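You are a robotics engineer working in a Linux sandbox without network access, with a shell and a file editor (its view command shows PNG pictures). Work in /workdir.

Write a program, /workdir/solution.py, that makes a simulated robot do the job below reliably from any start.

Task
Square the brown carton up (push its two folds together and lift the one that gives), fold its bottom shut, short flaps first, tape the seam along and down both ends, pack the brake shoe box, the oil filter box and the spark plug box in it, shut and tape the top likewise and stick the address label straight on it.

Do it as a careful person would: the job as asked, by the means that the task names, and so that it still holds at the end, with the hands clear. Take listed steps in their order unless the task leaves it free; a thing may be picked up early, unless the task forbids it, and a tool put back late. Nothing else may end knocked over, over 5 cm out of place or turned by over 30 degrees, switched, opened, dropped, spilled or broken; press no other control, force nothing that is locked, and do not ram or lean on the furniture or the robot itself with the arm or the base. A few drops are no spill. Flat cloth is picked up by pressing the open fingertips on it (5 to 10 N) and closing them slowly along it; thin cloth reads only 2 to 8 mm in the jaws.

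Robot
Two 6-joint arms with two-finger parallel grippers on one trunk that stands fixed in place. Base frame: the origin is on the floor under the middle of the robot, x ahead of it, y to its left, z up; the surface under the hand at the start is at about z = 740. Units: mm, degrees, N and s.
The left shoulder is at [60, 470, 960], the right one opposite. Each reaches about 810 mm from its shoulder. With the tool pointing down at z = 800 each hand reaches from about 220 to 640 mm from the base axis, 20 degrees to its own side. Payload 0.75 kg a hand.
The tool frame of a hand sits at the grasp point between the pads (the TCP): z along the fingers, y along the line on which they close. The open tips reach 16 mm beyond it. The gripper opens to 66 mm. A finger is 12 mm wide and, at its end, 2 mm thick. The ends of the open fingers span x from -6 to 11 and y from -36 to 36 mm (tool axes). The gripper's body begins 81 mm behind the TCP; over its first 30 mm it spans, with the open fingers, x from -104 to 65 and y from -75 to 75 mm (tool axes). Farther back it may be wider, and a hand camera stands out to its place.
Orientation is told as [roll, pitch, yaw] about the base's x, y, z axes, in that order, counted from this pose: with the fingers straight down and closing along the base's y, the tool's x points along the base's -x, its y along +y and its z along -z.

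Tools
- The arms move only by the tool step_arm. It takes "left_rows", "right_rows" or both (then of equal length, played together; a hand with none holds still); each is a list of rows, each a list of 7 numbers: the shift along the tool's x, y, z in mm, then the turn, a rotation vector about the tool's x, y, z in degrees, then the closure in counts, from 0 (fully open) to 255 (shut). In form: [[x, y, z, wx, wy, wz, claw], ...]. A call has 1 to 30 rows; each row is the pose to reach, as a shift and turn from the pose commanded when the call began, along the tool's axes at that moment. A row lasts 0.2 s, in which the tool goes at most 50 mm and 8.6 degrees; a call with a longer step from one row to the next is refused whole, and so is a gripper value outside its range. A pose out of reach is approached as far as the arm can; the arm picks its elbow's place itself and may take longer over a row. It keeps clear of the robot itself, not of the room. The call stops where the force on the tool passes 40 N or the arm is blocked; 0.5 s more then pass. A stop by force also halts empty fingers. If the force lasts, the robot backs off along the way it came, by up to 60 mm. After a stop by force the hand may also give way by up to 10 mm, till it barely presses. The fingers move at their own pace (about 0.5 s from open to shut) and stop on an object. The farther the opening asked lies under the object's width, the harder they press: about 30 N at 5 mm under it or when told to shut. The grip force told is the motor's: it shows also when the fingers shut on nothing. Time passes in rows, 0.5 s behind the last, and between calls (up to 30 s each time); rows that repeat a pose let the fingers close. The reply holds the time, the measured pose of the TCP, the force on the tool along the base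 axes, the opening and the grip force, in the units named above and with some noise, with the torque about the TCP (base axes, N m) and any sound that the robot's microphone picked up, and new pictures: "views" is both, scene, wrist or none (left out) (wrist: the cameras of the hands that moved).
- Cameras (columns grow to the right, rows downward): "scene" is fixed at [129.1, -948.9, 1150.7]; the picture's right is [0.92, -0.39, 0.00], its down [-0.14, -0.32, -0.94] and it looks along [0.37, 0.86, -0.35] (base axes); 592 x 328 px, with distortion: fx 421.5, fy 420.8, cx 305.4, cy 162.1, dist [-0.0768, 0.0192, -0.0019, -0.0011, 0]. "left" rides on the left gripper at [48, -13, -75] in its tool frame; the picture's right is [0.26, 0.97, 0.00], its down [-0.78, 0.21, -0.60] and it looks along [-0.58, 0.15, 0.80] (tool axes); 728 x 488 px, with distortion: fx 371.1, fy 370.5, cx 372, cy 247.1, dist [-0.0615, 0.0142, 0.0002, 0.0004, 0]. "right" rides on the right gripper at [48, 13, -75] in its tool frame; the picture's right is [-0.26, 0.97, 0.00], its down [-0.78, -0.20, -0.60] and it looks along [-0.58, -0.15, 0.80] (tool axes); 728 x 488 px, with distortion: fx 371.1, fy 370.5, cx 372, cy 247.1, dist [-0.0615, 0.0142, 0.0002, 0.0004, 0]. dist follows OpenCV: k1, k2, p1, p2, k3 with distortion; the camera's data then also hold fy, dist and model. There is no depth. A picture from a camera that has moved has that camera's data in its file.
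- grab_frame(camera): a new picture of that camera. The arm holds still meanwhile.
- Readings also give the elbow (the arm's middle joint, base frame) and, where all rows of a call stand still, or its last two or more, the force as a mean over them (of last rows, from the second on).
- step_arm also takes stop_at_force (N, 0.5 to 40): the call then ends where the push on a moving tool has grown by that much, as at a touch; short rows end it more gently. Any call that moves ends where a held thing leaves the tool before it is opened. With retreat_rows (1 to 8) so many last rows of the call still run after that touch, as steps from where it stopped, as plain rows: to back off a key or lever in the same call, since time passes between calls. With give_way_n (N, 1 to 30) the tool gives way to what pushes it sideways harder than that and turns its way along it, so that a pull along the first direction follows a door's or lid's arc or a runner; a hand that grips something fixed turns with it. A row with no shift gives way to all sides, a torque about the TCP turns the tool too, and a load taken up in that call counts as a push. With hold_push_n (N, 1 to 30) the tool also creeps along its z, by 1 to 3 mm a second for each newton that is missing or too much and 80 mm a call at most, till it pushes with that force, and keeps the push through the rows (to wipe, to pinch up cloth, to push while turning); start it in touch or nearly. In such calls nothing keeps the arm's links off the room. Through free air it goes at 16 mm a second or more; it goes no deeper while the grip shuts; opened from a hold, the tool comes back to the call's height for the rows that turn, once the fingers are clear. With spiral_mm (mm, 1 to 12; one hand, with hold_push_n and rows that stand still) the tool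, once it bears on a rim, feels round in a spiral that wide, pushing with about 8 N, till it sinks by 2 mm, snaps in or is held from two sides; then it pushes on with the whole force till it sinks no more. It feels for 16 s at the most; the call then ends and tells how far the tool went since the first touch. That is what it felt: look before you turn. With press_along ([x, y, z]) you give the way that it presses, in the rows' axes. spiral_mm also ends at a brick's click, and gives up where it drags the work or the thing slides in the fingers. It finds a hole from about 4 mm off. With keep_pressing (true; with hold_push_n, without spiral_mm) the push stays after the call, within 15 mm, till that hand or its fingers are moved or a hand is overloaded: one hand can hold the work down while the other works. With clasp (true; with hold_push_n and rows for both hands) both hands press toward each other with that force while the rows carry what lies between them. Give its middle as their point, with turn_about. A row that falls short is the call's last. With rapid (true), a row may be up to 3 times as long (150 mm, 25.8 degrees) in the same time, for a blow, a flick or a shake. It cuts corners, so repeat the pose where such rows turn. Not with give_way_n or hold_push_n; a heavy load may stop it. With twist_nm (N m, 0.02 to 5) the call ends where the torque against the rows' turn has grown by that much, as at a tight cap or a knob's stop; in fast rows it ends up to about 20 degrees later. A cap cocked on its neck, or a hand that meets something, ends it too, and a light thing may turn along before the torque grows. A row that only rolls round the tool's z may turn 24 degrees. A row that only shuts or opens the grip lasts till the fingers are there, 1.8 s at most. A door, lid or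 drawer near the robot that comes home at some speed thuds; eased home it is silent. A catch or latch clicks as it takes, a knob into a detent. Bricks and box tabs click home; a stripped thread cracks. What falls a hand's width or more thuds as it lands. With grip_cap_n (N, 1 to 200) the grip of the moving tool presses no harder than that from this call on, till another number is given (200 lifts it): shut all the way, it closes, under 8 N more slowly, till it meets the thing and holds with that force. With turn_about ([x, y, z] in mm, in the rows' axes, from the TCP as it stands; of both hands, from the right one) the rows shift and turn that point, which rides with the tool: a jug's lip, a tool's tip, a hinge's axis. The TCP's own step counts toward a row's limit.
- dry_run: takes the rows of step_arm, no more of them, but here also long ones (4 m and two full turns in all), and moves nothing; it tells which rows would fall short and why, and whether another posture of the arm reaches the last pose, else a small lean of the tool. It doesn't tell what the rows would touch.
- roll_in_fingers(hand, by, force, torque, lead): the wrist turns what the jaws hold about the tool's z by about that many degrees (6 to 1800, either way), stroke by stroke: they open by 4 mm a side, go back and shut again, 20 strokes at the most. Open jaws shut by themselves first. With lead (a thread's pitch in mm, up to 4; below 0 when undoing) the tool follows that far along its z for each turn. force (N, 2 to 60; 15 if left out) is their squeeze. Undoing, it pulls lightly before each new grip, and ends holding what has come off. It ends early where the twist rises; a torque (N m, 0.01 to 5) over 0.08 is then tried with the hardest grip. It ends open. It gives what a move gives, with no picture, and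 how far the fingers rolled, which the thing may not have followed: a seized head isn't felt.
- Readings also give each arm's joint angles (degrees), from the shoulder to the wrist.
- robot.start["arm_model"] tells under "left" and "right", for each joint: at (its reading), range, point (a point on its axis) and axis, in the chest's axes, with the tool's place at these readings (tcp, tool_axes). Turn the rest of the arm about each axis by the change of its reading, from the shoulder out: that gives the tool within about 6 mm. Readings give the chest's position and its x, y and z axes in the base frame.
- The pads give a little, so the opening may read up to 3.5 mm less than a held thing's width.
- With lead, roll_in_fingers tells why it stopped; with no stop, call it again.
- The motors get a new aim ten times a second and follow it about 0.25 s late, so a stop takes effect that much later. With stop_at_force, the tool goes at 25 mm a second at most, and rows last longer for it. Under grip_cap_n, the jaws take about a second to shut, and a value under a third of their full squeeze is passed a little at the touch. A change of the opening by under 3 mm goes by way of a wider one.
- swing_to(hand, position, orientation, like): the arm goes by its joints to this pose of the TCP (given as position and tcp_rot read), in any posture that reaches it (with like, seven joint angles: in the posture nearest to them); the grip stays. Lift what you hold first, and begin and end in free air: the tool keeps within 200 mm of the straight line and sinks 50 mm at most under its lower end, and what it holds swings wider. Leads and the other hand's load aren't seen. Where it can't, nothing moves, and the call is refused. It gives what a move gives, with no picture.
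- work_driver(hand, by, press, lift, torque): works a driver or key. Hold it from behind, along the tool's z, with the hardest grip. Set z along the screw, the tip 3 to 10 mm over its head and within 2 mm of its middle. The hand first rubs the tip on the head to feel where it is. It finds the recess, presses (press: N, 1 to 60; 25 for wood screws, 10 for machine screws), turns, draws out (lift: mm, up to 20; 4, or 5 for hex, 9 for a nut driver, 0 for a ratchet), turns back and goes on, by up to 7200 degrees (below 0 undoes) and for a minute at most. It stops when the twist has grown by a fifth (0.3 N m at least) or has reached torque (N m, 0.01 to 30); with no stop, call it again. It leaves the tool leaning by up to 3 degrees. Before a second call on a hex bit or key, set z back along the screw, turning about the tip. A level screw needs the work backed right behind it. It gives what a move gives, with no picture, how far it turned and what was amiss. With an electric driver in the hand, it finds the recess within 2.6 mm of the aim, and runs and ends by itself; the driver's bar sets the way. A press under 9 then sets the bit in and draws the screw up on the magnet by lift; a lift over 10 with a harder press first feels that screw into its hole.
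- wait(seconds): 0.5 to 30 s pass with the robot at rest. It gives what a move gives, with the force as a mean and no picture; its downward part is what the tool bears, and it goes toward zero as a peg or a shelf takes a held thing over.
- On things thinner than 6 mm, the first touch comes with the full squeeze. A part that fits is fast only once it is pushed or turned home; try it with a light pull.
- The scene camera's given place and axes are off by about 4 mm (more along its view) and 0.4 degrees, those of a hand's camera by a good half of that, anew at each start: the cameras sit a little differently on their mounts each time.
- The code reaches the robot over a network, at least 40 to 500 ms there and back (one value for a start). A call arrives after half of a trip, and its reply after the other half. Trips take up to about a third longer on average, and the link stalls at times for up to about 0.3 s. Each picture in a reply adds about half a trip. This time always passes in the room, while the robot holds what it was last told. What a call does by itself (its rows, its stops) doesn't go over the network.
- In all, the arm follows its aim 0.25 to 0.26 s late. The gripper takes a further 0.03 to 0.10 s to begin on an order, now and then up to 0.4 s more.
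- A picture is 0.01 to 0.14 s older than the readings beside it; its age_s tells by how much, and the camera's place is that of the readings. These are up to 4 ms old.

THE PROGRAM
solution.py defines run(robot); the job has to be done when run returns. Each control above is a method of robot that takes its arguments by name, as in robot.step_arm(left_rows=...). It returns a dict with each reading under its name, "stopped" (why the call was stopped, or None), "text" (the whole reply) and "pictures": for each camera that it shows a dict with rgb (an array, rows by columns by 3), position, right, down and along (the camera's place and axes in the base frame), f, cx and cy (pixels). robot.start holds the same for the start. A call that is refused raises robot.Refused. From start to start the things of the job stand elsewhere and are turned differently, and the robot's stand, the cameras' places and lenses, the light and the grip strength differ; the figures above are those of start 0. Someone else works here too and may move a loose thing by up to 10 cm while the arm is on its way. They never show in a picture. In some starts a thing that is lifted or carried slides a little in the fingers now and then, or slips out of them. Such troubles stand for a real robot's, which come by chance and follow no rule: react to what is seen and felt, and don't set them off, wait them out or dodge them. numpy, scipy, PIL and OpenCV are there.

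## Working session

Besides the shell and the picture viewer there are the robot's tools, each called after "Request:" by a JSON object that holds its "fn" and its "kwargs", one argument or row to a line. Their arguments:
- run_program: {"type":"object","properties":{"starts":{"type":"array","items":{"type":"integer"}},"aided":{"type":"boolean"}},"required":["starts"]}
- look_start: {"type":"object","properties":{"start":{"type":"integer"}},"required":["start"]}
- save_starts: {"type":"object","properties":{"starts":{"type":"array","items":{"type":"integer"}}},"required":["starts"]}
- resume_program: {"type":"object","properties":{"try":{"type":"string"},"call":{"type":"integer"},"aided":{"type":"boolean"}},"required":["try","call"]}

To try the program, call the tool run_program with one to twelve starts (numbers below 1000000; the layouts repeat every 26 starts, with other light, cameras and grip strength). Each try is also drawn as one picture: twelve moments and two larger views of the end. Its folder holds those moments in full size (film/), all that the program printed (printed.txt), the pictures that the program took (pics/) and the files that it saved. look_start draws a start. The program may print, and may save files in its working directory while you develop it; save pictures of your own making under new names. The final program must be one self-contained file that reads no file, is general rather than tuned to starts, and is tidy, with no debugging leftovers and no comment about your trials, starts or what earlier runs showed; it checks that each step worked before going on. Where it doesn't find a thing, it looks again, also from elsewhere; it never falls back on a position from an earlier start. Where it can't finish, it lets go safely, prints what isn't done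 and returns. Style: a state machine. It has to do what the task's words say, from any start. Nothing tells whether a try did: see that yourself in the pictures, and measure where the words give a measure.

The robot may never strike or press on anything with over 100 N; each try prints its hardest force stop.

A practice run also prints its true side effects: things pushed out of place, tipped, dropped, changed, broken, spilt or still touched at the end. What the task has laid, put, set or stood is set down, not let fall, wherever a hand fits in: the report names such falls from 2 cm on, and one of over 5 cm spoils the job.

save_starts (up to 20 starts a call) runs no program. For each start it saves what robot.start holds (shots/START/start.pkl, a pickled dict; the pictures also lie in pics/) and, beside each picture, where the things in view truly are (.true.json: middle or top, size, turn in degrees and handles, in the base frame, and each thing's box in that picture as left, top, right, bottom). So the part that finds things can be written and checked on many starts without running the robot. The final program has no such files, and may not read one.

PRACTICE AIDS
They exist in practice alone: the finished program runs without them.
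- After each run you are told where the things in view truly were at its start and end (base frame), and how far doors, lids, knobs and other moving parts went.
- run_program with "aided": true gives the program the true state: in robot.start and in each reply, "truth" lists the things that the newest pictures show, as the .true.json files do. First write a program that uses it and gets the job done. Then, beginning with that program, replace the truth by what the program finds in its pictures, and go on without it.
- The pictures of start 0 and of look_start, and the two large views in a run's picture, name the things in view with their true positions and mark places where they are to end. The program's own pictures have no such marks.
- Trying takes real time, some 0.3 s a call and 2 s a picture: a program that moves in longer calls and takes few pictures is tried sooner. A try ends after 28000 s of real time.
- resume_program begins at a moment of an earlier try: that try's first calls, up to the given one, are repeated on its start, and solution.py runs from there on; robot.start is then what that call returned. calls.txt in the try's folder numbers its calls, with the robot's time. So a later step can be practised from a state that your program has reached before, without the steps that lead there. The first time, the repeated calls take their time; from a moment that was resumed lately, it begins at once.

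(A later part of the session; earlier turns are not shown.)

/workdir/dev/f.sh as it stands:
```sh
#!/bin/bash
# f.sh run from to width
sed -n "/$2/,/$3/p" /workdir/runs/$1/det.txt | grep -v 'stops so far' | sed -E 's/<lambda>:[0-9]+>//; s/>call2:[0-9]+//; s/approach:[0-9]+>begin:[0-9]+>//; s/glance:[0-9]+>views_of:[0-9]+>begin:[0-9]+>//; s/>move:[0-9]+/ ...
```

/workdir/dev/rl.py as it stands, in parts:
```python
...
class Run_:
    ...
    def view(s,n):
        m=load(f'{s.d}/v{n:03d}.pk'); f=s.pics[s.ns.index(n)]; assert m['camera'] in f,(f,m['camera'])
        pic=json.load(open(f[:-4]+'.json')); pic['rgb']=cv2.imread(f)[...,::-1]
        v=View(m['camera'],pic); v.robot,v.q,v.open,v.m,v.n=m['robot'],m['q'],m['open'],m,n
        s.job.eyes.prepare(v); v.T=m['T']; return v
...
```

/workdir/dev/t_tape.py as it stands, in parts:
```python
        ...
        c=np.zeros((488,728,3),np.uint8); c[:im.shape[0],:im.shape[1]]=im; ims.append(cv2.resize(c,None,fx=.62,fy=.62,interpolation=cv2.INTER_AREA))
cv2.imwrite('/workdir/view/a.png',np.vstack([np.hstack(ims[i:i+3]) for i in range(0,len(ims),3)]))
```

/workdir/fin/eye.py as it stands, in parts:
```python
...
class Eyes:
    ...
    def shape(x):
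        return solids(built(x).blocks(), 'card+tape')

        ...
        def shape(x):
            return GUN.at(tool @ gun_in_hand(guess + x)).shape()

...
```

```bash
cd /workdir/dev; python3 - <<'E'
exec(open('/workdir/dev/rl.py').read())
ims=[]
for s,n in ((69,385),(69,391),(33,574),(33,580),(53,590),(53,588)):
    v=Run_(f'063_start{s}').view(n); im=cv2.resize(v.rgb[...,::-1],(592,397) if v.camera!='scene' else (592,328)); c=np.zeros((397,592,3),np.uint8); c[:im.shape[0]]=im; cv2.putText(c,f'{s}:{n} {v.camera}',(4,18),0,.6,(0,255,255),2); ims.append(c)
cv2.imwrite('/workdir/view/a.png',np.vstack([np.hstack(ims[i:i+2]) for i in (0,2,4)]))
E
cat ../fin/vis.py; sed -n '/^class Eyes/,/^def locate/p' ../fin/eye.py; sed -n '/^def tape_at/,/^def /p' ../fin/eye.py
```

```text
class View:
    """A picture with its lens and the camera's pose (columns: right, down, along)."""

    def __init__(self, camera, pic):
        self.camera, self.keen = camera, 0.4 if camera == 'scene' else 1.0
        self.rgb = np.ascontiguousarray(pic['rgb'])
        self.h, self.w = self.rgb.shape[:2]
        self.K = np.array([[pic['f'], 0, pic['cx']], [0, pic.get('fy', pic['f']), pic['cy']], [0, 0, 1.0]])
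        self.dist = np.array(pic.get('dist', np.zeros(5)), float)
        u, _, vt = np.linalg.svd(np.column_stack([pic['right'], pic['down'], pic['along']]))
        self.T = self.told = pose(pic['position'], u @ vt)

    def project(self, P, T=None):
        T = self.T if T is None else T
        c = (np.asarray(P, float) - T[:3, 3]) @ T[:3, :3]
        z = np.maximum(c[..., 2], 1e-3)
        x, y = c[..., 0] / z, c[..., 1] / z
        r2 = np.minimum(x * x + y * y, 2.5)
        k1, k2, p1, p2, k3 = self.dist
        s = 1 + r2 * (k1 + r2 * (k2 + r2 * k3))
        xc, yc = np.clip(x, -2, 2), np.clip(y, -2, 2)
        u = x * s + 2 * p1 * xc * yc + p2 * (r2 + 2 * xc * xc)
        v = y * s + p1 * (r2 + 2 * yc * yc) + 2 * p2 * xc * yc
        return np.stack([self.K[0, 0] * u + self.K[0, 2], self.K[1, 1] * v + self.K[1, 2]], -1)

    def shows(self, px):
        return sample(self.free, px[None])[0] > 0.9 if len(px) else np.zeros(0, bool)


CAMERA = {hand: pose((47.6, -12.5 * side, -75), aim((-0.5766, 0.1524 * side, 0.8027), (-0.7759, 0.2057 * side, -0.5964)))
          for hand, side in zip(HANDS, (1, -1))}
class Eyes:
    """The three cameras, and what they tell about the robot's own errors."""

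    def __init__(self, body):
        self.body, self.errors = body, np.zeros(40)
        self.mount, self.grey, self.clear = dict(CAMERA), {}, {}

    def look(self, camera):
        view = View(camera, self.body.call('grab_frame', camera=camera)['pictures'][camera])
        view.robot = solids([part((-400, 160), (-700, 700), (800, 833))])
        for hand, arm in self.body.arm.items():
            if hand == camera:
                view.q, view.open = arm.bent(), arm.width > OPEN - 3
            else:
                view.robot += solids(arm.blocks())
        return self.prepare(view)

    def prepare(self, view):
        """Gives a picture its camera's true pose, its colours and the part that the fingers leave free."""
        view.T = self.place(view, self.errors[UNKNOWNS[view.camera]])
        view.colours, view.free = Colours(view.rgb, self.grey.get(view.camera)), np.zeros((view.h, view.w), np.float32)
        view.free[4:-4, 4:-4] = 1
        if view.camera in self.clear:
            view.free *= self.clear[view.camera] if view.open else self.beside_fingers([view])
        return view

    @staticmethod
    def beside_fingers(views):
        dark = (np.mean([view.colours['dark'] for view in views], 0) > 0.8).astype(np.uint8)
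        dark[:100] = 0
        return 1 - cv2.dilate(cv2.morphologyEx(dark, cv2.MORPH_OPEN, np.ones((7, 7))), np.ones((9, 9)))

    @staticmethod
    def shoulder(hand, errors):
        return SHOULDER[hand] @ pose(errors[12:15], expm((*errors[15:17], 0)))

    def place(self, view, errors):
        if view.camera == 'scene':
            return view.told @ pose(errors[:3], expm(errors[3:]))
        tool = fk(self.shoulder(view.camera, errors), view.q + errors[:6])
        return tool @ self.mount[view.camera] @ pose(errors[6:9], expm(errors[9:12]))

    def learn_cameras(self, views):
        """Each camera's colour cast and, for the hands, its place against the fingertips and their outline."""
        for camera in UNKNOWNS:
            own = [view for view in views if view.camera == camera]
            self.grey[camera] = np.median([view.colours.grey for view in own], 0)
            if camera in HANDS:
                self.mount[camera] = pose(camera_shift(camera, own)) @ CAMERA[camera]
                self.clear[camera] = self.beside_fingers(own)
        for view in views:
            self.prepare(view)

    def calibrate(self, views, things, reaches, spacing):
        """Fits the robot's errors and the things' places together, so that all pictures agree; gives the share that does."""
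        first, count = dict(things), len(self.errors)
        shape = functools.lru_cache(64)(lambda name, *x: first[name].at(shifted(first[name].T, x)).shape())
        place = functools.lru_cache(64)(lambda view, *x: self.place(view, np.array(x)))
        fit = Fit(views, lambda x: sum((shape(name, *d) for name, d in zip(first, x[count:].reshape(-1, 3))), []),
                  ARM_DOUBT * 2 + SCENE_DOUBT + [40, 40, 10] * len(first), (), reaches, spacing,
                  np.append(self.errors, np.zeros(3 * len(first))), lambda view, x: place(view, *x[UNKNOWNS[view.camera]]))
        self.errors = fit.x[:count]
        for name, d in zip(first, fit.x[count:].reshape(-1, 3)):
            things[name] = first[name].at(shifted(first[name].T, d))
        for hand, arm in self.body.arm.items():
            errors = self.errors[UNKNOWNS[hand]]
            arm.q = arm.q - arm.offset + errors[:6]
            arm.shoulder, arm.offset = self.shoulder(hand, errors), errors[:6]
            arm.goal = fk(arm.shoulder, arm.q)
        return fit.support


def locate(views, thing, around=(), radius=0.0, turns_tried=(0,), step=8.0):
def tape_at(views, face, points):
    """Whether tape lies at these points of the seam's frame: its colour is much stronger than that of the card beside it."""
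    found = np.zeros(len(points), bool)
    for view in views:
        px = view.project(apply(face, points[:, None] + np.outer((-12, 12, -45, 45), EY)))
        strength, on_card = sample(view.colours.strength, px), sample(view.free * view.colours['card+tape'], px).min(1) > 0.5
        faces_camera = (points[:, 2] == 0) | (apply(inv(face), view.T[:3, 3])[0] > 160)
        found |= on_card & faces_camera & (strength[:, :2].min(1) > 1.45 * strength[:, 2:].max(1))
    return found


def fit_hold(view, tool, width, hold, doubt):
```

View /workdir/view/a.png

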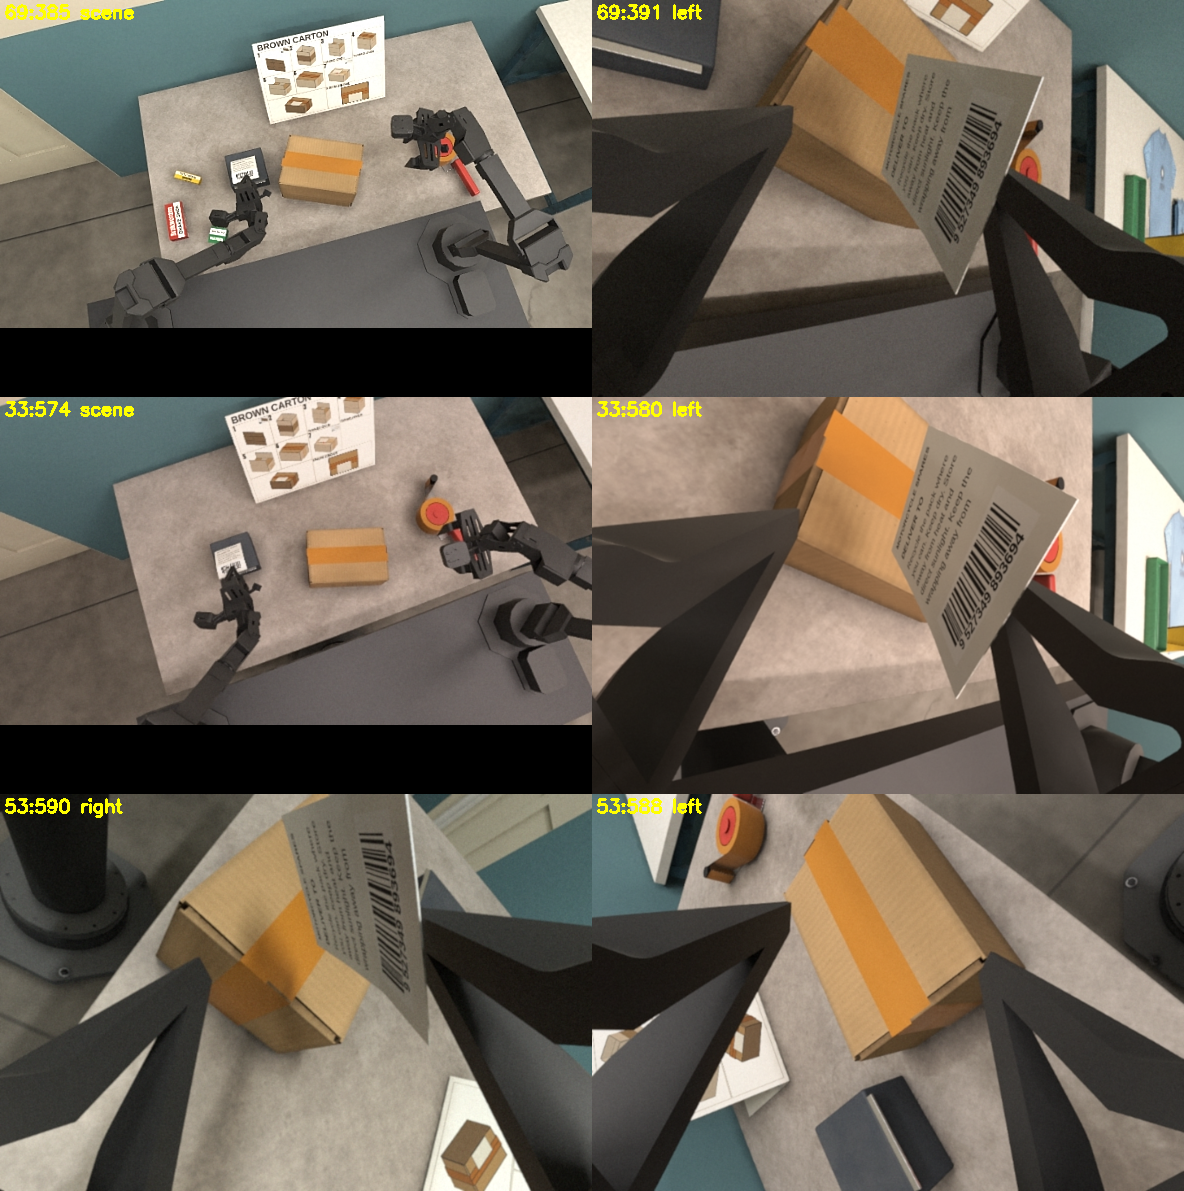

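```bash
cd /workdir/runs; sed -n '1,72p' 063_start69/out.txt | cut -c1-200
```

```text
#0 t0 cpu1 == survey
   (397,-270,-106) back[-0.7  0.4 -0.3] front[ 0.6 -0.2 -0.5] bb 0/0 fb 0 tape [ 363. -577.][-1.3 -0.5 -0.1] label[473.  70.][ 2.  -0.2 -0.3] brake[275.  76.][ 0.3  1.2 -0.2] oil f[292. 208.][1.2 1.9 
#31 t78 cpu29 == make_room
  #33 sight brake[276.  77.][ 1.4  2.4 -0.3] 
  #49 sight brake[372. 330.][-0.5  3.   0.2] 
  #51 sight spark[261.  -4.][ 2.1  1.8 -0.6] 
  #63 sight spark[510. 269.][0.7 0.6 0.1] 
#63 t172 cpu32 == square
  #76 fit_carton r0.0 0.89 n343 moved [ 6.5 -1.1] 0 (336,-211,-87) back[ 1.7  0.1 -0.3] lb 0/0 shear 2/2 bb 0/0 fb 0/0
  #89 fit_carton r0.0 0.82 n307 moved [7.1 1.8] -2 (337,-188,-95) back[ 2.4  1.2 -0.3] lb 0/0 bb 0/0 shear 2/2 fb 0/0
  #102 fit_carton r0.0 0.86 n320 moved [ 1.  -0.9] -0 (331,-211,-87) back[ 1.7  2.2 -0.3] bb 0/0 shear 2/2 lb 0/0 fb 0/0
  #115 fit_carton r0.0 0.85 n320 moved [5.5 0.8] -2 (335,-189,-95) back[ 2.2  1.1 -0.3] lb 0/0 bb 0/0 shear 2/2 fb 0/0
  #115 TROUBLE the arms find no way to do it square:2242>approach:1881>begin:1831>need:1789
  #125 fit_carton r0.0 0.86 n330 moved [0.1 0.8] 0 (336,-188,-95) back[ 2.7  1.8 -0.3] lb 0/0 shear 2/2 bb 0/0 fb 0/0
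#125 t330 cpu74 == square
  #138 fit_carton r0.0 0.87 n323 moved [ 3.  -1.3] -0 (333,-211,-87) back[ 1.6  1.8 -0.3] bb 0/0 shear 2/2 lb 0/0 fb 0/0
  #151 fit_carton r0.0 0.84 n320 moved [5.1 0.9] -1 (335,-189,-94) back[ 2.4  1.1 -0.3] lb 0/0 bb 0/0 shear 2/2 fb 0/0
  #164 fit_carton r0.0 0.85 n315 moved [1.3 1. ] 0 (331,-209,-87) back[ 2.3  3.2 -0.3] bb 0/0 shear 2/2 lb 0/0 fb 0/0
  #171 span 378.6
  #173 span 366.3
  #182 fit_carton r0.0 0.88 n387 moved [  1.1 -11.4] -2 (328,-146,-89) back[1.6 3.9 0.9] front[2.3 4.1 0.3] bb 2/0 lb 4/0 shear 86/86 rb -0/0 fb -1/0
#182 t496 cpu110 == stand
  #194 fit_carton r0.0 0.75 n472 moved [5.8 1. ] 0 (334,-145,-88) back[4.2 3.3 0.8] front[3.3 1.7 0.8] lb 5/0 rb -1/0 shear 86/86 fb -3/0 bb 2/0
#194 t547 cpu124 == fold_short
  #205 fit_carton r0.0 0.71 n462 moved [ 3.2 -0.7] -1 (363,-151,-108) back[5.4 1.6 0.8] front[ 5.  -3.   0.8] rb -0/0 lb -2/0 fb -3/0 shear 100/98 bb -0/0
  #210 STOP stopped in row 30 (right hand): the force on the tool passed its limit at 44 N (the readings are from after th in <lambda>:2728>fold_short:2320>move:699>call2:2668
  #210 TROUBLE stopped in row 30 (right hand): the force on the tool passed its limit at 44 N (the readings are from after the stop); the commanded pose is now the measured one fold_short:2320>play:70
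  #221 fit_carton r0.0 0.48 n238 moved [23.6  0.4] -9 (387,-150,-117) back[20.8 30.2  0.8] front[ 5.8 -1.9  0.8] rb -1/40 fb -12/-5 lb -4/35 bb -0/-1 shear 98/84
  #221 fit_carton r150 0.49 n240 moved [23.6 -0.9] -10 (387,-152,-117) back[20.3 27.3  0.8] front[ 6.4 -1.5  0.8] rb -1/40 fb -12/-5 lb -2/35 bb 0/-1 shear 98/84
  #221 fit_carton r150 0.34 n154 moved [ 57.4 -44.5] -14 (421,-195,-122) back[-15.3  14.8  39.3] front[ 109.4  -76.3 -114.2] rb 10/40 fb -8/-5 lb -4/35 bb -4/-1 shear 95/84
  #221 fit_carton r150 0.33 n139 moved [ 57.8 -39.2] -11 (421,-190,-119) back[ -16.5   17.7 -113.3] front[111.6 -68.5  40.5] rb -0/40 fb -0/-5 lb -2/35 bb -0/-1 shear 92/84
  #221 fit_carton r150 0.28 n169 moved [ 27.6 -56.9] -13 (391,-208,149) back[-80.1 -72.7   0.8] front[114.7 -13.6   0.8] rb -10/40 fb 3/-5 lb 24/35 bb -1/-1 shear 96/84
  #221 fit_carton r150 0.27 n161 moved [ 30.1 -53.1] -10 (393,-204,-28) back[-13.7  71.3   0.8] front[  53.3 -149.8    0.8] rb 24/40 fb -6/-5 lb -10/35 bb 5/-1 shear 94/84
  #221 fit_carton r150 0.58 n303 moved [ 13.3 -14.3] -9 (377,-165,-116) back[-126.8   82.3    0.8] front[132.9 -83.3   0.8] shear 97/84 rt 2/1 ft -2/0 lt -7/0
#221 t626 cpu146 == fold_short
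  #226 STOP stopped in row 5 (right hand): the held thing left the tool; the commanded pose is now the measured one in <lambda>:2728>fold_short:2323>move:699>call2:2668
  #235 fit_carton r0.0 0.76 n417 moved [ 9.7 -7.7] 0 (386,-173,-116) back[-134.3   74.3    0.8] front[134.7 -73.8   0.8] shear 93/87 rt 88/1 lt 88/0 ft -1/0
#235 t669 cpu149 == fold_long
  #245 fit_carton r0.0 0.97 n394 moved [-6.  -8.8] -4 (380,-182,-120) back[-129.    83.9    0.8] front[129.5 -84.    0.8] shear 93/87 lt 90/0 ft 90/-0 bt 90/6
#245 t697 cpu152 == tape
  #247 sight tape [ 363. -576.][-1.3  0.4  0.1] 
  #252 hold [-94.8   0.4  24.2  68.9  -0.3] 0.39 n97 [ 2.2 -2.8  1.5]
  #258 hold [-95.1  -0.3  24.2  81.7  -1.6] 0.51 n146 [ 0.5 -1.   4.1]
  #261 hold [-97.4  -0.   22.8  83.1   3.2] 0.32 n103 [0.9 2.  3. ]
  #263 hold [-97.9  -0.1  22.5  83.3   4. ] 0.30 n97 [0.9 2.1 3.3]
  #265 hold [-97.8  -0.2  22.6  83.2   4. ] 0.29 n93 [1.1 1.1 1.9]
  #267 hold [-97.6  -0.5  22.7  83.1   4.3] 0.29 n92 [1.  2.4 1.1]
  #270 hold [-96.6  -0.5  24.4  82.6  -1.2] 0.44 n136 [-1.5  1.5 -0.3]
  #277 hold [-96.3   0.5  25.1  83.2  -6.9] 0.33 n93 [-2.5  1.  -0.4]
  #288 hold [-97.7   0.   23.   85.2  -3. ] 0.45 n140 [ 2.4 -1.6  2. ]
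  #294 sight tape [ 354. -586.][-2.   0.7  0.4] 
#294 t818 cpu161 == check_tape
  #299 fit_carton r0.0 0.80 n465 moved [ 1.8 -3.4] -1 (382,-185,-121) back[-125.6   84.     0.8] front[131.6 -82.9   0.8] ft 51/-0 rt 90/1 bt 49/5
  #299 fit_carton r0.0 0.87 n467 moved [ 1.8 -3.5] -1 (382,-185,-121) back[-125.5   83.9    0.8] front[131.7 -82.9   0.8] ft 90/-0 rt 90/1 bt 90/5
  #299 fit_carton r0.0 0.69 n399 moved [ 1.7 -3.5] -1 (382,-185,-121) back[-125.5   84.1    0.8] front[131.4 -83.2   0.8] ft 24/-0 rt 90/1 bt 15/5
#299 t829 cpu162 == turn
  #319 fit_carton r0.0 0.70 n435 moved [12.  -1.8] -5 (392,-152,68) back[141.6 -62.9   0.8] front[-137.5   67.2    0.8] shear 94/87 rt 90/1 lt 90/0 bt 90/4
#319 t913 cpu177 == turn
#319 t913 cpu177 == tape
  #325 sight tape [ 355. -586.][-1.2  0.8  0.6] 
  #333 hold [-95.7   0.5  23.2  69.1  -0. ] 0.40 n99 [ 1.4 -2.4  1.6]
  #337 hold [-95.7  -0.2  22.6  79.8  -1.2] 0.39 n118 [ 2.1 -2.9  1.1]
  #340 hold [-98.1   0.5  21.5  81.8   2.7] 0.26 n84 [1.  1.2 0.8]
  #342 hold [-98.5   1.   21.1  82.    3.1] 0.28 n91 [ 1.1  1.  -1.1]
  #345 hold [-99.9   0.4  21.4  82.9   0.8] 0.42 n132 [ 0.2  3.2 -0.2]
  #352 hold [-96.7   1.1  23.4  83.5  -7.4] 0.34 n96 [-3.4  0.3 -1. ]
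  #363 hold [-98.5  -0.2  23.1  87.1  -2.4] 0.45 n148 [-0.6 -1.8  2. ]
  #369 sight tape [ 352. -583.][-1.6  1.  -0. ] 
#369 t1049 cpu195 == check_tape
  #374 fit_carton r0.0 0.73 n378 moved [ 1.4 -1.1] -1 (393,-153,67) back[142.5 -64.8   0.8] front[-136.7   64.9    0.8] shear 91/87 bt 52/4 rt 90/1 lt 90/0
  #374 fit_carton r0.0 0.79 n392 moved [ 1.5 -1. ] -1 (394,-153,67) back[142.7 -64.5   0.8] front[-136.7   64.8    0.8] shear 91/87 bt 90/4 rt 90/1 lt 90/0
  #374 fit_carton r0.0 0.66 n380 moved [ 1.4 -1.1] -1 (393,-153,67) back[142.6 -64.7   0.8] front[-136.7   64.8    0.8] shear 91/87 bt 26/4 rt 90/1 lt 90/0
```

```bash
cd /workdir/fin; sed -n '/^class Job/,/    def laying(self, carton, hand, grip)/p' job.py
```

```text
class Job(Bench):
    """The state machine. Each state does one step, checks it and gives the next; after trouble it is entered again."""

    def __init__(self, robot):
        super().__init__(robot)
        self.taped_walls, self.bare, self.squeeze = {BOTTOM: set(), TOP: set()}, {BOTTOM: SEAM, TOP: SEAM}, 22.0
        self.label_grip, self.label_place, self.labelled, self.pinch_short = None, None, False, 0
        self.troubles = collections.Counter()

    @property
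    def end(self):
        return TOP if self.carton.T[2, 1] > 0 else BOTTOM

    def survey(self):
        views = []
        self.body.travel('right', PARK, UNSEEN, OPEN)
        for hand in HANDS:
            for q in SURVEY[hand]:
                self.body.travel(hand, vec(*q), UNSEEN, OPEN)
                views.append(self.eyes.look(hand))
            self.body.travel(hand, PARK, UNSEEN)
        views.append(self.eyes.look('scene'))
        self.eyes.learn_cameras(views)
        flat = FLAT.at(pose((*thickest(views, 'card', TABLE + 8, 240), TABLE), rz(-60)))
        things = {'carton': locate(views[-1:], flat, (), 80, range(-90, 90, 10), 12)[0]}
        self.eyes.calibrate(views, things, (70, 45, 25, 14), 14)
        things[GUN_NAME], things[FEEDER_NAME] = find_gun(views)[0], find_feeder(views)[0]
        for name, box in BOXES.items():
            things[name] = find_box(views, box, (), [(things[GUN_NAME].T[:3, 3], 200)])[0]
        need(self.eyes.calibrate(views, things, (20, 12, 8, 5, 3, 3), 7) > 0.55, 'the pictures do not agree')
        self.carton = Carton(things.pop('carton').T).over_table()
        self.things, self.edges = things, find_table(views)
        things[LABEL_NAME] = JUTTING_LABEL.at(things[FEEDER_NAME].T)
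        things['leaflet'] = find_leaflet(views, self.blocks() + self.carton.blocks())
        for name in (GUN_NAME, FEEDER_NAME, *BOXES):
            if locate(views, things[name])[1].support < things[name].sure:
                self.search(name)
        self.gun_home = self.gun_left = things[GUN_NAME].T
        return self.make_room

    def make_room(self):
        self.set_aside()
        return self.square

    def square(self):
        for good_enough in (30, 45, 60, 90):
            if self.carton.shear > 15 or not self.drag_flat(good_enough):
                break
        plan = self.planner().square(self.carton, self.squeeze)
        self.approach(plan)
        self.body.play(plan, 1, 1, speed=6)
        if self.carton.shear < 15:
            self.feel_table(plan)
        self.body.play(plan, 1, 2, speed=5)
        flat = self.span()
        self.body.play(plan, 3, 4, speed=5, hold=3)
        self.body.play(plan, 5, 5, speed=5)
        if self.carton.shear < 10 and flat - self.span() < 6:
            self.body.move({hand: run.poses[3] for hand, run in plan.items()}, {hand: run.pushes[5] for hand, run in plan.items()})
            self.body.move({hand: run.poses[0] for hand, run in plan.items()}, dict.fromkeys(HANDS, NO_PUSH))
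            self.squeeze = min(self.squeeze + 2.5, 27)
            raise Trouble('the carton has not opened')
        self.body.play(plan, 6, 14, speed=7, hold=5)
        self.body.play(plan, 15, 19, speed=8)
        self.carton = Carton(pose(self.carton.wall('front')[:3, 3], rz(self.carton.yaw)) @ pose(75 * EZ), 86).over_table()
        self.glance()
        need(self.carton.shear > 76, 'the carton has not stayed square')
        return self.stand

    def span(self):
        """The distance between the fingertips of the two hands."""
        return np.linalg.norm(np.subtract(*(apply(arm.actual, (-1.5, 0, 15)) for arm in self.arm.values())))

    def drag_flat(self, good_enough):
        """Draws the flat carton toward a better place for squaring it up; tells whether there was one."""
        planner = self.planner()
        now = cost_of(planner.square(self.carton)) + abs(self.carton.yaw + 93) / 2
        if now < good_enough:
            return False
        goal = self.best_spot(self.carton.moved(*SQUARING_SPOT, -93), [planner.square], SQUARING_SPOT, (-93, -87, -99))
        if now < 1.3 * cost_of(planner.square(goal)) + 10:
            return False
        here, turn = self.carton.T[:2, 3], wrap(goal.yaw - self.carton.yaw)
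        shift = goal.T[:2, 3] - here
        legs = [(*(here + shift * (x, y)), share * turn) for x in (1, 0.5) for y in (1, 0.5, 0) for share in (1, 0.5, 0)]
        legs.sort(key=lambda leg: np.linalg.norm(goal.T[:2, 3] - leg[:2]) + 4 * abs(turn - leg[2]))
        plan, leg = next(((plan, leg) for leg in legs for plan in [planner.drag(self.carton, *leg, self.on_table)] if plan), (None, None))
        self.approach(plan)
        count = len(plan['right'].poses)
        self.body.play(plan, 1, 1, speed=4, hold=2)
        self.body.play(plan, 2, count - 2, speed=7)
        self.body.catch_up(*plan)
        self.carton = self.carton.moved(leg[0], leg[1], self.carton.yaw + leg[2])
        self.body.move(press=dict.fromkeys(plan, NO_PUSH))
        self.body.play(plan, count - 1, count - 1)
        self.glance()
        return True

    def tacked(self, end):
        """Whether the long flaps stay down."""
        return min(self.carton.flaps[side, end] for side in LONG_SIDES) > 80

    def strip_start(self, carton, end):
        """Where the next strip begins: a little before the first bare place that it can cover."""
        bare = self.bare[end] * (seam(carton)[:3, 0] @ carton.T[:3, 0])
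        return float(np.clip(min(bare[bare > -25], default=100) - 35, -55, 45))

    def taping(self, end):
        """The steps that the next strip of tape takes, the cheapest to plan first."""
        with_gun, planner = self.planner(GUN_NAME, *self.packed), self.planner(*self.packed)
        return [lambda k: with_gun.tape(k.folded(SIDES, end, 90), self.strip_start(k, end), self.hold),
                lambda k: with_gun.brace(k.folded(SIDES, end, 90)),
                planner.hold if self.tacked(end) else lambda k: planner.long_flaps(k.folded(SHORT_SIDES, end, 88), end)]

    def shutting(self, end):
        return self.taping(end) + [lambda k: self.planner(*self.packed).short_flaps(k, end)]

    def stand(self):
        if self.carton.T[2, 1] > -0.9:
            self.tip_over(BOTTOM, self.shutting(BOTTOM), TAPING_SPOT, TAPING_YAWS)
        return self.fold_short

    def fold_short(self):
        end = self.end
        self.arrange(self.shutting(end), TAPING_SPOT, TAPING_YAWS)
        plan = self.planner(*self.packed).short_flaps(self.carton, end)
        self.approach(plan)
        self.body.play(plan, 1, 7, speed=7)
        self.carton = self.carton.folded(SHORT_SIDES, end, 88)
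        with contextlib.suppress(Stopped):
            self.body.play(plan, 8, 8, widths=dict.fromkeys(HANDS, 17), speed=7, hold=2)
        pinched = max(arm.width for arm in self.arm.values()) < 30
        with contextlib.suppress(Stopped):
            self.body.move({h: run.poses[7] for h, run in plan.items()}, dict.fromkeys(HANDS, NO_PUSH), dict.fromkeys(HANDS, OPEN), speed=7)
        self.body.move({h: [run.poses[6], raised(run.poses[6], 30)] for h, run in plan.items()}, dict.fromkeys(HANDS, NO_PUSH), speed=10)
        self.glance()
        need(pinched, 'a short flap has not been folded far enough')
        return self.fold_long

    def fold_long(self):
        end = self.end
        self.arrange(self.taping(end), TAPING_SPOT, TAPING_YAWS)
        plan = self.planner(*self.packed).long_flaps(self.carton.folded(SHORT_SIDES, end, 88), end)
        self.approach(plan)
        self.body.play(plan, 1, 4, speed=6)
        if max(arm.lag() @ -unit(arm.press) for arm in self.arm.values()) > 22:
            self.fails(self.fold_long, 'a short flap stands in the way')
            self.let_go()
            self.glance()
            return self.fold_short
        self.body.play(plan, 5, 7, speed=6)
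        self.carton = self.carton.folded(SIDES, end, 90)
        need(max(arm.lag()[2] for arm in self.arm.values()) < 12, 'the long flaps do not lie flat')
        self.lift_off('right', 60)
        self.glance()
        return self.tape

    def tape(self):
        """One strip, from the top over the edge that faces the right hand and down that wall."""
        end = self.end
        if not self.arm['left'].press.any():
            self.arrange(self.taping(end), TAPING_SPOT, TAPING_YAWS)
            plan = self.planner(*self.packed).hold(self.carton)
            self.approach(plan)
            self.body.play(plan, 1, 2, speed=5)
        face, first = seam(self.carton), self.strip_start(self.carton, end)
        stages = strip(first)

        def roll(stage, play=None, braced=False, **how):
            """Plays a stage; the gun's play in the fingers changes to `play` on the way."""
            poses, pushes = [], []
            plays = np.linspace(self.hold[4], self.hold[4] if play is None else play, len(stage))
            for (x, z, lean, down, inward), self.hold[4] in zip(stage, plays):
                poses.append(gun_on(face, x, z, lean) @ inv(gun_in_hand(self.hold)))
                pushes.append(-down * EZ - inward * face[:3, 0])
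            against = {'left': [-push - 0.3 * np.linalg.norm(push) * EZ for push in pushes]} if braced else {}
            self.body.move({'right': poses}, {'right': pushes, **against}, **how)

        self.take_gun()
        self.carry_gun(need(self.planner(*self.packed).tape(self.carton, first, self.hold), 'the tape gun does not reach the seam')['right'].poses[0])
        roll(stages['hover'])
        hanging, arm = self.hold[4], self.arm['right']
        roll(stages['land'], PLAY_ON_TOP, speed=4, turn=2)
        for x, z, *rest in stages['along']:
            self.see_gun()
            resting = apply(inv(face) @ arm.actual, arm.point)[2]
            roll([(x, np.clip(resting, z - 8, z + 4), *rest)], speed=4)
        roll(stages['over'], hanging, speed=4, turn=2)
        self.see_gun()
        roll(stages['round'], speed=3)
        self.lift_off('left')
        brace = self.planner(*self.packed).brace(self.carton)
        self.begin(brace)
        self.body.play(brace, 1, 1, speed=5)
        roll(stages['against'], PLAY_ON_WALL, True, speed=3, turn=2)
        self.see_gun()
        roll(stages['down'], braced=True, speed=3)
        roll(stages['cut'], braced=True, speed=4, turn=2)
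        self.body.move(press=dict.fromkeys(HANDS, NO_PUSH))
        roll(stages['away'], speed=6)
        self.body.play(brace, 0, 0)
        self.lay_gun()
        return self.check_tape

    def check_tape(self):
        end, near = self.end, self.carton.facing('right', SHORT_SIDES)
        self.carton, *guesses = (self.carton.folded(LONG_SIDES, end, angle) for angle in (44, 90, 10))
        views = self.glance(seam(self.carton)[:3, :3] @ vec(70, 0, 20), guesses)
        if not self.tacked(end):
            return self.fold_long
        face = seam(self.carton)
        ahead = round(face[:3, 0] @ self.carton.T[:3, 0])
        self.bare[end] = self.bare[end][~tape_at(views, face, np.outer(ahead * self.bare[end], EX))]
        if tape_at(views, face, vec(113.5, 0, 0) - np.outer((12, 20, 28, 36), EZ)).all() and not (ahead * self.bare[end] > -25).any():
            self.taped_walls[end].add(near)
        else:
            self.fails(self.tape, 'the strip of tape is not complete')
            return self.tape
        if len(self.bare[end]):
            self.taped_walls[end] = {near}
        return self.turn if len(self.taped_walls[end]) == 1 else self.flip if end == BOTTOM else self.take_label

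    def turn(self):
        """Half a turn brings the other end of the seam round to the right hand."""
        done = self.taped_walls[self.end]
        if self.carton.facing('right', SHORT_SIDES) in done or abs(wrap(self.carton.yaw - TAPING_YAWS[0], 180)) > 40:
            yaw = TAPING_YAWS[0] + 180 * ('right' in done)
            self.slide_to(self.best_spot(self.carton.moved(*self.carton.T[:2, 3], yaw), self.taping(self.end), TAPING_SPOT, TAPING_YAWS))
            return self.turn
        return self.tape

    def packing(self):
        """The steps that packing takes: getting at the boxes that are still outside, and into the carton."""
        def fetch(name, carton):
            return next(self.planner(name, *self.packed).pick_box('left', self.thing(name), carton.folded(LONG_SIDES, TOP, -32)), None)

        planner = self.planner(*self.packed)
        return [planner.reach_inside, *[functools.partial(fetch, name) for name in BOXES if name not in self.packed], planner.spread]

    def flip(self):
        if self.carton.T[2, 1] < 0.9:
            self.tip_over(TOP, self.packing(), PACKING_SPOT, PACKING_YAWS)
        return self.spread

    def spread(self):
        self.arrange(self.packing(), PACKING_SPOT, PACKING_YAWS)
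        plan = self.planner(*self.packed).spread(self.carton)
        self.approach(plan)
        self.body.play(plan, 1, 6, speed=6, hold=2)
        self.body.play(plan, 7, 9)
        self.carton = self.carton.folded(LONG_SIDES, TOP, -32)
        self.glance()
        need(max(self.carton.flaps[side, TOP] for side in LONG_SIDES) < -18, 'the long flaps have not stayed apart')
        return self.pack

    def pack(self):
        for name in BOXES:
            box = self.thing(name)
            rim = apply(inv(seam(self.carton)), box.rim())
            if name not in self.packed or room_in_carton(rim, box.T[2, 3] + box.size[2])[1].min() < -4:
                self.arrange(self.packing()[:-1], PACKING_SPOT, PACKING_YAWS)
                others = [self.thing(mate) for mate in self.packed if mate != name]
                self.move_box(name, *places_in(self.carton, name, self.thing(name), others))
                return self.pack
        return self.fold_short

    def laying(self, carton, hand, grip):
```

```bash
cd /workdir/dev; sed -n '/== fold_short/,$p' ../runs/063_start40/out.txt | cut -c1-210 | head -40; ./f.sh 063_start40 '== tape' 'TROUBLE' 230 | tail -32; sed -n '/^def fit_carton/,/^def tape_at/p' ../fin/eye.py
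```

```text
#94 t275 cpu55 == fold_short
  #99 STOP stopped in row 5 (right hand): the held thing left the tool; the commanded pose is now the measured one in <lambda>:2728>fold_short:2323>move:699>call2:2668
  #108 fit_carton r0.0 0.72 n407 moved [10.6 -5.6] -0 (393,-94,-100) back[-0.3  0.5  0.8] front[-0.5 -1.4  0.8] rb 88/84 fb -2/-2 lb 88/87 bb -2/-1 shear 88/87
#108 t305 cpu59 == fold_long
  #118 fit_carton r0.0 0.84 n378 moved [ 1.4 -9.2] -2 (394,-104,-103) back[-0.7 -1.1  0.8] front[-1.2 -1.3  0.8] lb 90/90 shear 87/87 fb 90/90 bb 90/90 rb 90/90
#118 t335 cpu63 == tape
  #120 sight tape [ 417. -507.][ 0.4 -0.2  0.7] 
  #125 hold [-96.6   0.3  24.   86.1  -0.4] 0.52 n185 [ 1.2 -2.6  0.6]
  #130 hold [-96.8   0.4  24.1  87.   -2.8] 0.51 n176 [-0.9 -0.8  2.1]
  #133 hold [-100.     1.4   20.    88.3    3.5] 0.41 n147 [1.3 1.  0.5]
  #135 hold [-101.5    2.2   18.    89.1    5.6] 0.33 n99 [ 1.8  2.  -0.2]
  #137 hold [-102.6    3.1   17.    89.6    7.2] 0.37 n113 [ 3.4  1.8 -1.9]
  #139 hold [-103.4    3.8   16.3   90.     8.9] 0.36 n109 [ 3.   2.2 -2.1]
  #142 hold [-95.7   2.3  21.7  88.8  -7.4] 0.38 n126 [-2.4 -4.7 -0.8]
  #149 hold [-96.2   2.   22.7  88.4  -7.3] 0.38 n126 [-3.4 -4.2 -1.3]
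  #158 hold [-85.4   0.2  24.1  89.4  -2.4] 0.47 n163 [-0.5 -2.1 -3.3]
  #161 STOP stopped in row 4 (right hand): the force on the tool passed its limit at 50 N (the readings are from after the in <lambda>:2728>tape:2394>lay_gun:2154>move:699>call2:2668
  #161 TROUBLE stopped in row 4 (right hand): the force on the tool passed its limit at 50 N (the readings are from after the stop); the commanded pose is now the measured one tape:2394>lay_gun:2154>move:699>se
  #165 hold [-85.4  -0.3  12.2  96.1  -1.4] 0.48 n172 [-1.4 -2.8  0.8]
  #169 hold [-85.6  -0.3  11.9  97.   -1.4] 0.45 n159 [-1.9 -3.6  0.1]
  #173 hold [-85.4  -0.3  11.7  97.7  -1.2] 0.47 n170 [-2.7 -2.4  1. ]
#173 t456 cpu75 == check_tape
  #176 fit_carton r0.0 0.70 n263 moved [ 3.4 -6.7] -2 (397,-110,-105) back[ 3.  -2.2  0.8] front[ 3.  -1.5  0.8] fb 44/90 lb 90/90 bb 45/90 shear 88/88 rb 90/90
  #176 fit_carton r0.0 0.86 n339 moved [ 3.4 -6.6] -2 (397,-110,-105) back[ 3.1 -1.9  0.8] front[ 2.9 -1.5  0.8] fb 90/90 lb 90/90 bb 90/90 shear 88/88 rb 90/90
  #176 fit_carton r0.0 0.61 n247 moved [ 3.5 -6.8] -2 (398,-110,-105) back[ 3.2 -2.1  0.8] front[ 3.  -1.8  0.8] fb 9/90 lb 90/90 bb 10/90 shear 88/88 rb 90/90
#176 t461 cpu76 == tape
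  CRASH Traceback (most recent call last):
  File "solution.py", line 2716, in enter
    try: return state()
                ~~~~~^^
  File "solution.py", line 2371, in tape
    self.take_gun()
    ~~~~~~~~~~~~~^^
  File "solution.py", line 2105, in take_gun
    pick = self.planner(GUN_NAME).pick_gun(self.things[GUN_NAME].T)
                                           ~~~~~~~~~~~^^^^^^^^^^
KeyError: 'tape gun'

  #184 hold [-85.3  -0.2  11.2  99.   -1.4] 0.51 n175 [-3.1 -3.6 -0.3]
  #188 hold [-85.5  -0.2  11.   99.4  -1.3] 0.52 n170 [-2.9 -3.4 -0.6]
 ~~~~~^^
 File "solution.py", line 2371, in tape
 self.take_gun()
 ~~~~~~~~~~~~~^^
 File "solution.py", line 2105, in take_gun
 pick = self.planner(GUN_NAME).pick_gun(self.things[GUN_NAME].T)
 ~~~~~~~~~~~^^^^^^^^^^
KeyError: 'tape gun'

179 t468 tape:2357 rows8 | l at[426 -26 923] lag[ 2.4 -1.5 3.9] p[ 0 0 -5] F[ 3 0 13] w29.6
180 t470 recover:2582>let_go:2561 rows3 | l at[426 -26 923] lag[ 2.1 -1.4 3.9] F[ 3 -3 10] w29.6 | r at[ 474 -582 927] lag[ 1.2 -5.2 4.1] F[-2 1 -6] w21.1
181 t471 recover:2582>let_go:2565>grip:729 rows4 | l at[426 -26 923] lag[ 2.4 -1.6 4.1] F[ 1 -1 8] w41.0
182 t474 recover:2582>let_go:2566 rows9 | l at[426 -16 976] lag[-0.8 -1.1 -5.8] F[-12 12 -4] w41.7
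183 t476 recover:2582>let_go:2566 rows9 | r at[ 468 -576 989] lag[0.5 0.7 1.8] F[ -8 2 -11] w21.1
 #184 hold [-85.3 -0.2 11.2 99 -1.4] 0.51 n175 [-3.1 -3.6 -0.3]
185 t478 recover:2582>let_go:2561 rows1 | l at[427 -16 976] lag[-0.2 -1.2 -5.6] F[-10 11 -3] w41.7 | r at[ 465 -578 989] lag[1 0.7 2.3] F[ -6 2 -12] w21.1
186 t480 recover:2582>let_go:2565>grip:729 rows4 | l at[427 -17 976] lag[-0.3 -1.5 -5.4] F[-7 6 -1] w53.8
187 t482 recover:2582>let_go:2566 rows9 | r at[ 458 -578 1052] lag[-0.6 1 1.4] F[ -9 3 -16] w21.1
 #188 hold [-85.5 -0.2 11 99.4 -1.3] 0.52 n170 [-2.9 -3.4 -0.6]
189 t484 recover:2582>let_go:2561 rows1 | l at[427 -17 976] lag[ 0.2 -1.3 -5.6] F[-6 5 -1] w53.8 | r at[ 456 -578 1052] lag[-0.6 1 1.6] F[ -7 2 -15] w21.1
190 t486 recover:2582>let_go:2565>grip:729 rows4 | l at[428 -16 975] lag[ 1 -1 -6.1] F[ 1 -1 1] w65.9
 #191 hold [-85.3 -0.2 11.1 99.5 -1.4] 0.53 n170 [-3 -3.8 -0.2]
#191 t486 cpu80 == check_tape
192 t491 check_tape:2400>travel:751 rows15 | l at[ 322 -41 1055] lag[ 0.6 -1.9 -6.3] F[ 6 -9 1] w65.9
 #194 fit_carton r0.0 0.66 n246 moved [0.2 1.7] 1 (398,-109,-104) back[ 2.6 -2.1 0.8] front[ 2.7 -1.9 0.8] fb 47/90 lb 90/90 bb 45/90 shear 88/88 rb 90/90
 #194 fit_carton r0.0 0.80 n312 moved [-0.2 1.9] 1 (397,-108,-104) back[ 2.2 -1.8 0.8] front[ 2.3 -1.9 0.8] fb 90/90 lb 90/90 bb 90/90 shear 88/88 rb 90/90
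 #194 fit_carton r0.0 0.59 n230 moved [0.2 1.6] 1 (398,-109,-104) back[ 2.6 -2.2 0.8] front[ 2.8 -1.9 0.8] fb 16/90 lb 90/90 bb 10/90 shear 88/88 rb 90/90
195 t493 let_go:2561 rows1 | l at[ 322 -41 1055] lag[ 0.3 -1.7 -6.3] F[ 6 -7 1] w65.9 | r at[ 457 -579 1053] lag[0 0.7 2.2] F[ -6 1 -12] w21.1
196 t494 let_go:2565>grip:729 rows4 | l at[ 322 -41 1055] lag[ 0.1 -1.7 -6.3] F[ 5 -8 -0] w65.9
197 t497 let_go:2566 rows8 | l at[ 317 -24 1109] lag[-0.3 -2 -7.4] F[-0 -1 -5] w65.9
 #198 hold [-85.3 -0.2 10.9 99.9 -1.5] 0.56 n171 [-2.8 -3.4 -0.9]
#198 t497 cpu82 END
def fit_carton(views, carton, around, radius=0.0):
    """The carton's place, squareness and open flaps as the pictures show them."""
    flat = carton.shear < 10
    loose = [] if flat else [flap for flap, angle in carton.flaps.items() if angle < 70 and flap[1] * carton.T[2, 1] > -0.5]

    def built(x):
        flaps = {flap: carton.flaps[flap] + turn for flap, turn in zip(loose, x[4:])}
        return carton.but(shifted(carton.T, x), carton.shear + x[3] * (not flat), flaps).over_table()

    def shape(x):
        return solids(built(x).blocks(), 'card+tape')

    if radius:
        shift = hunt(views, lambda x: shape(np.append(x, 0)), radius, range(-40, 41, 10), around, 10)
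        carton = carton.but(T=shifted(carton.T, shift))
    fit = Fit(views, shape, [25, 25, 10, 4] + [8] * len(loose), around, (30, 18, 10, 6, 4), 7.0)
    return built(fit.x), fit


def other_ways(carton):
    """The carton opened by other amounts while its flaps are straight, and tipped on other sides once it is square."""
    front = pose(carton.wall('front')[:3, 3], rz(carton.yaw))
    if carton.T[2, 2] > 0.9:
        yield from (Carton(front @ pose(ry(-shear) @ vec(75, 0, 0)), shear) for shear in (2, 88, 30, 60))
    else:
        yield carton
    if carton.shear > 60:
        yield from (carton.but(carton.T @ pose(0 * EX, expm(tip))) for tip in (90 * EX, -90 * EX, 90 * EY, -90 * EY, 180 * EX))


def find_carton(views, guesses, around):
    """The carton as in one of the guesses, else wherever it has got to and however it has come to lie."""
    def merit(pair):
        return pair[1].support * math.sqrt(pair[1].count)

    best = max((fit_carton(views, guess, around) for guess in guesses), key=merit)
    for way in (*guesses[1:], *other_ways(guesses[0])):
        if best[1].support > 0.66:
            break
        best = max(best, fit_carton(views, way.over_table(), around, 150), key=merit)
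    return best


def tape_at(views, face, points):
```

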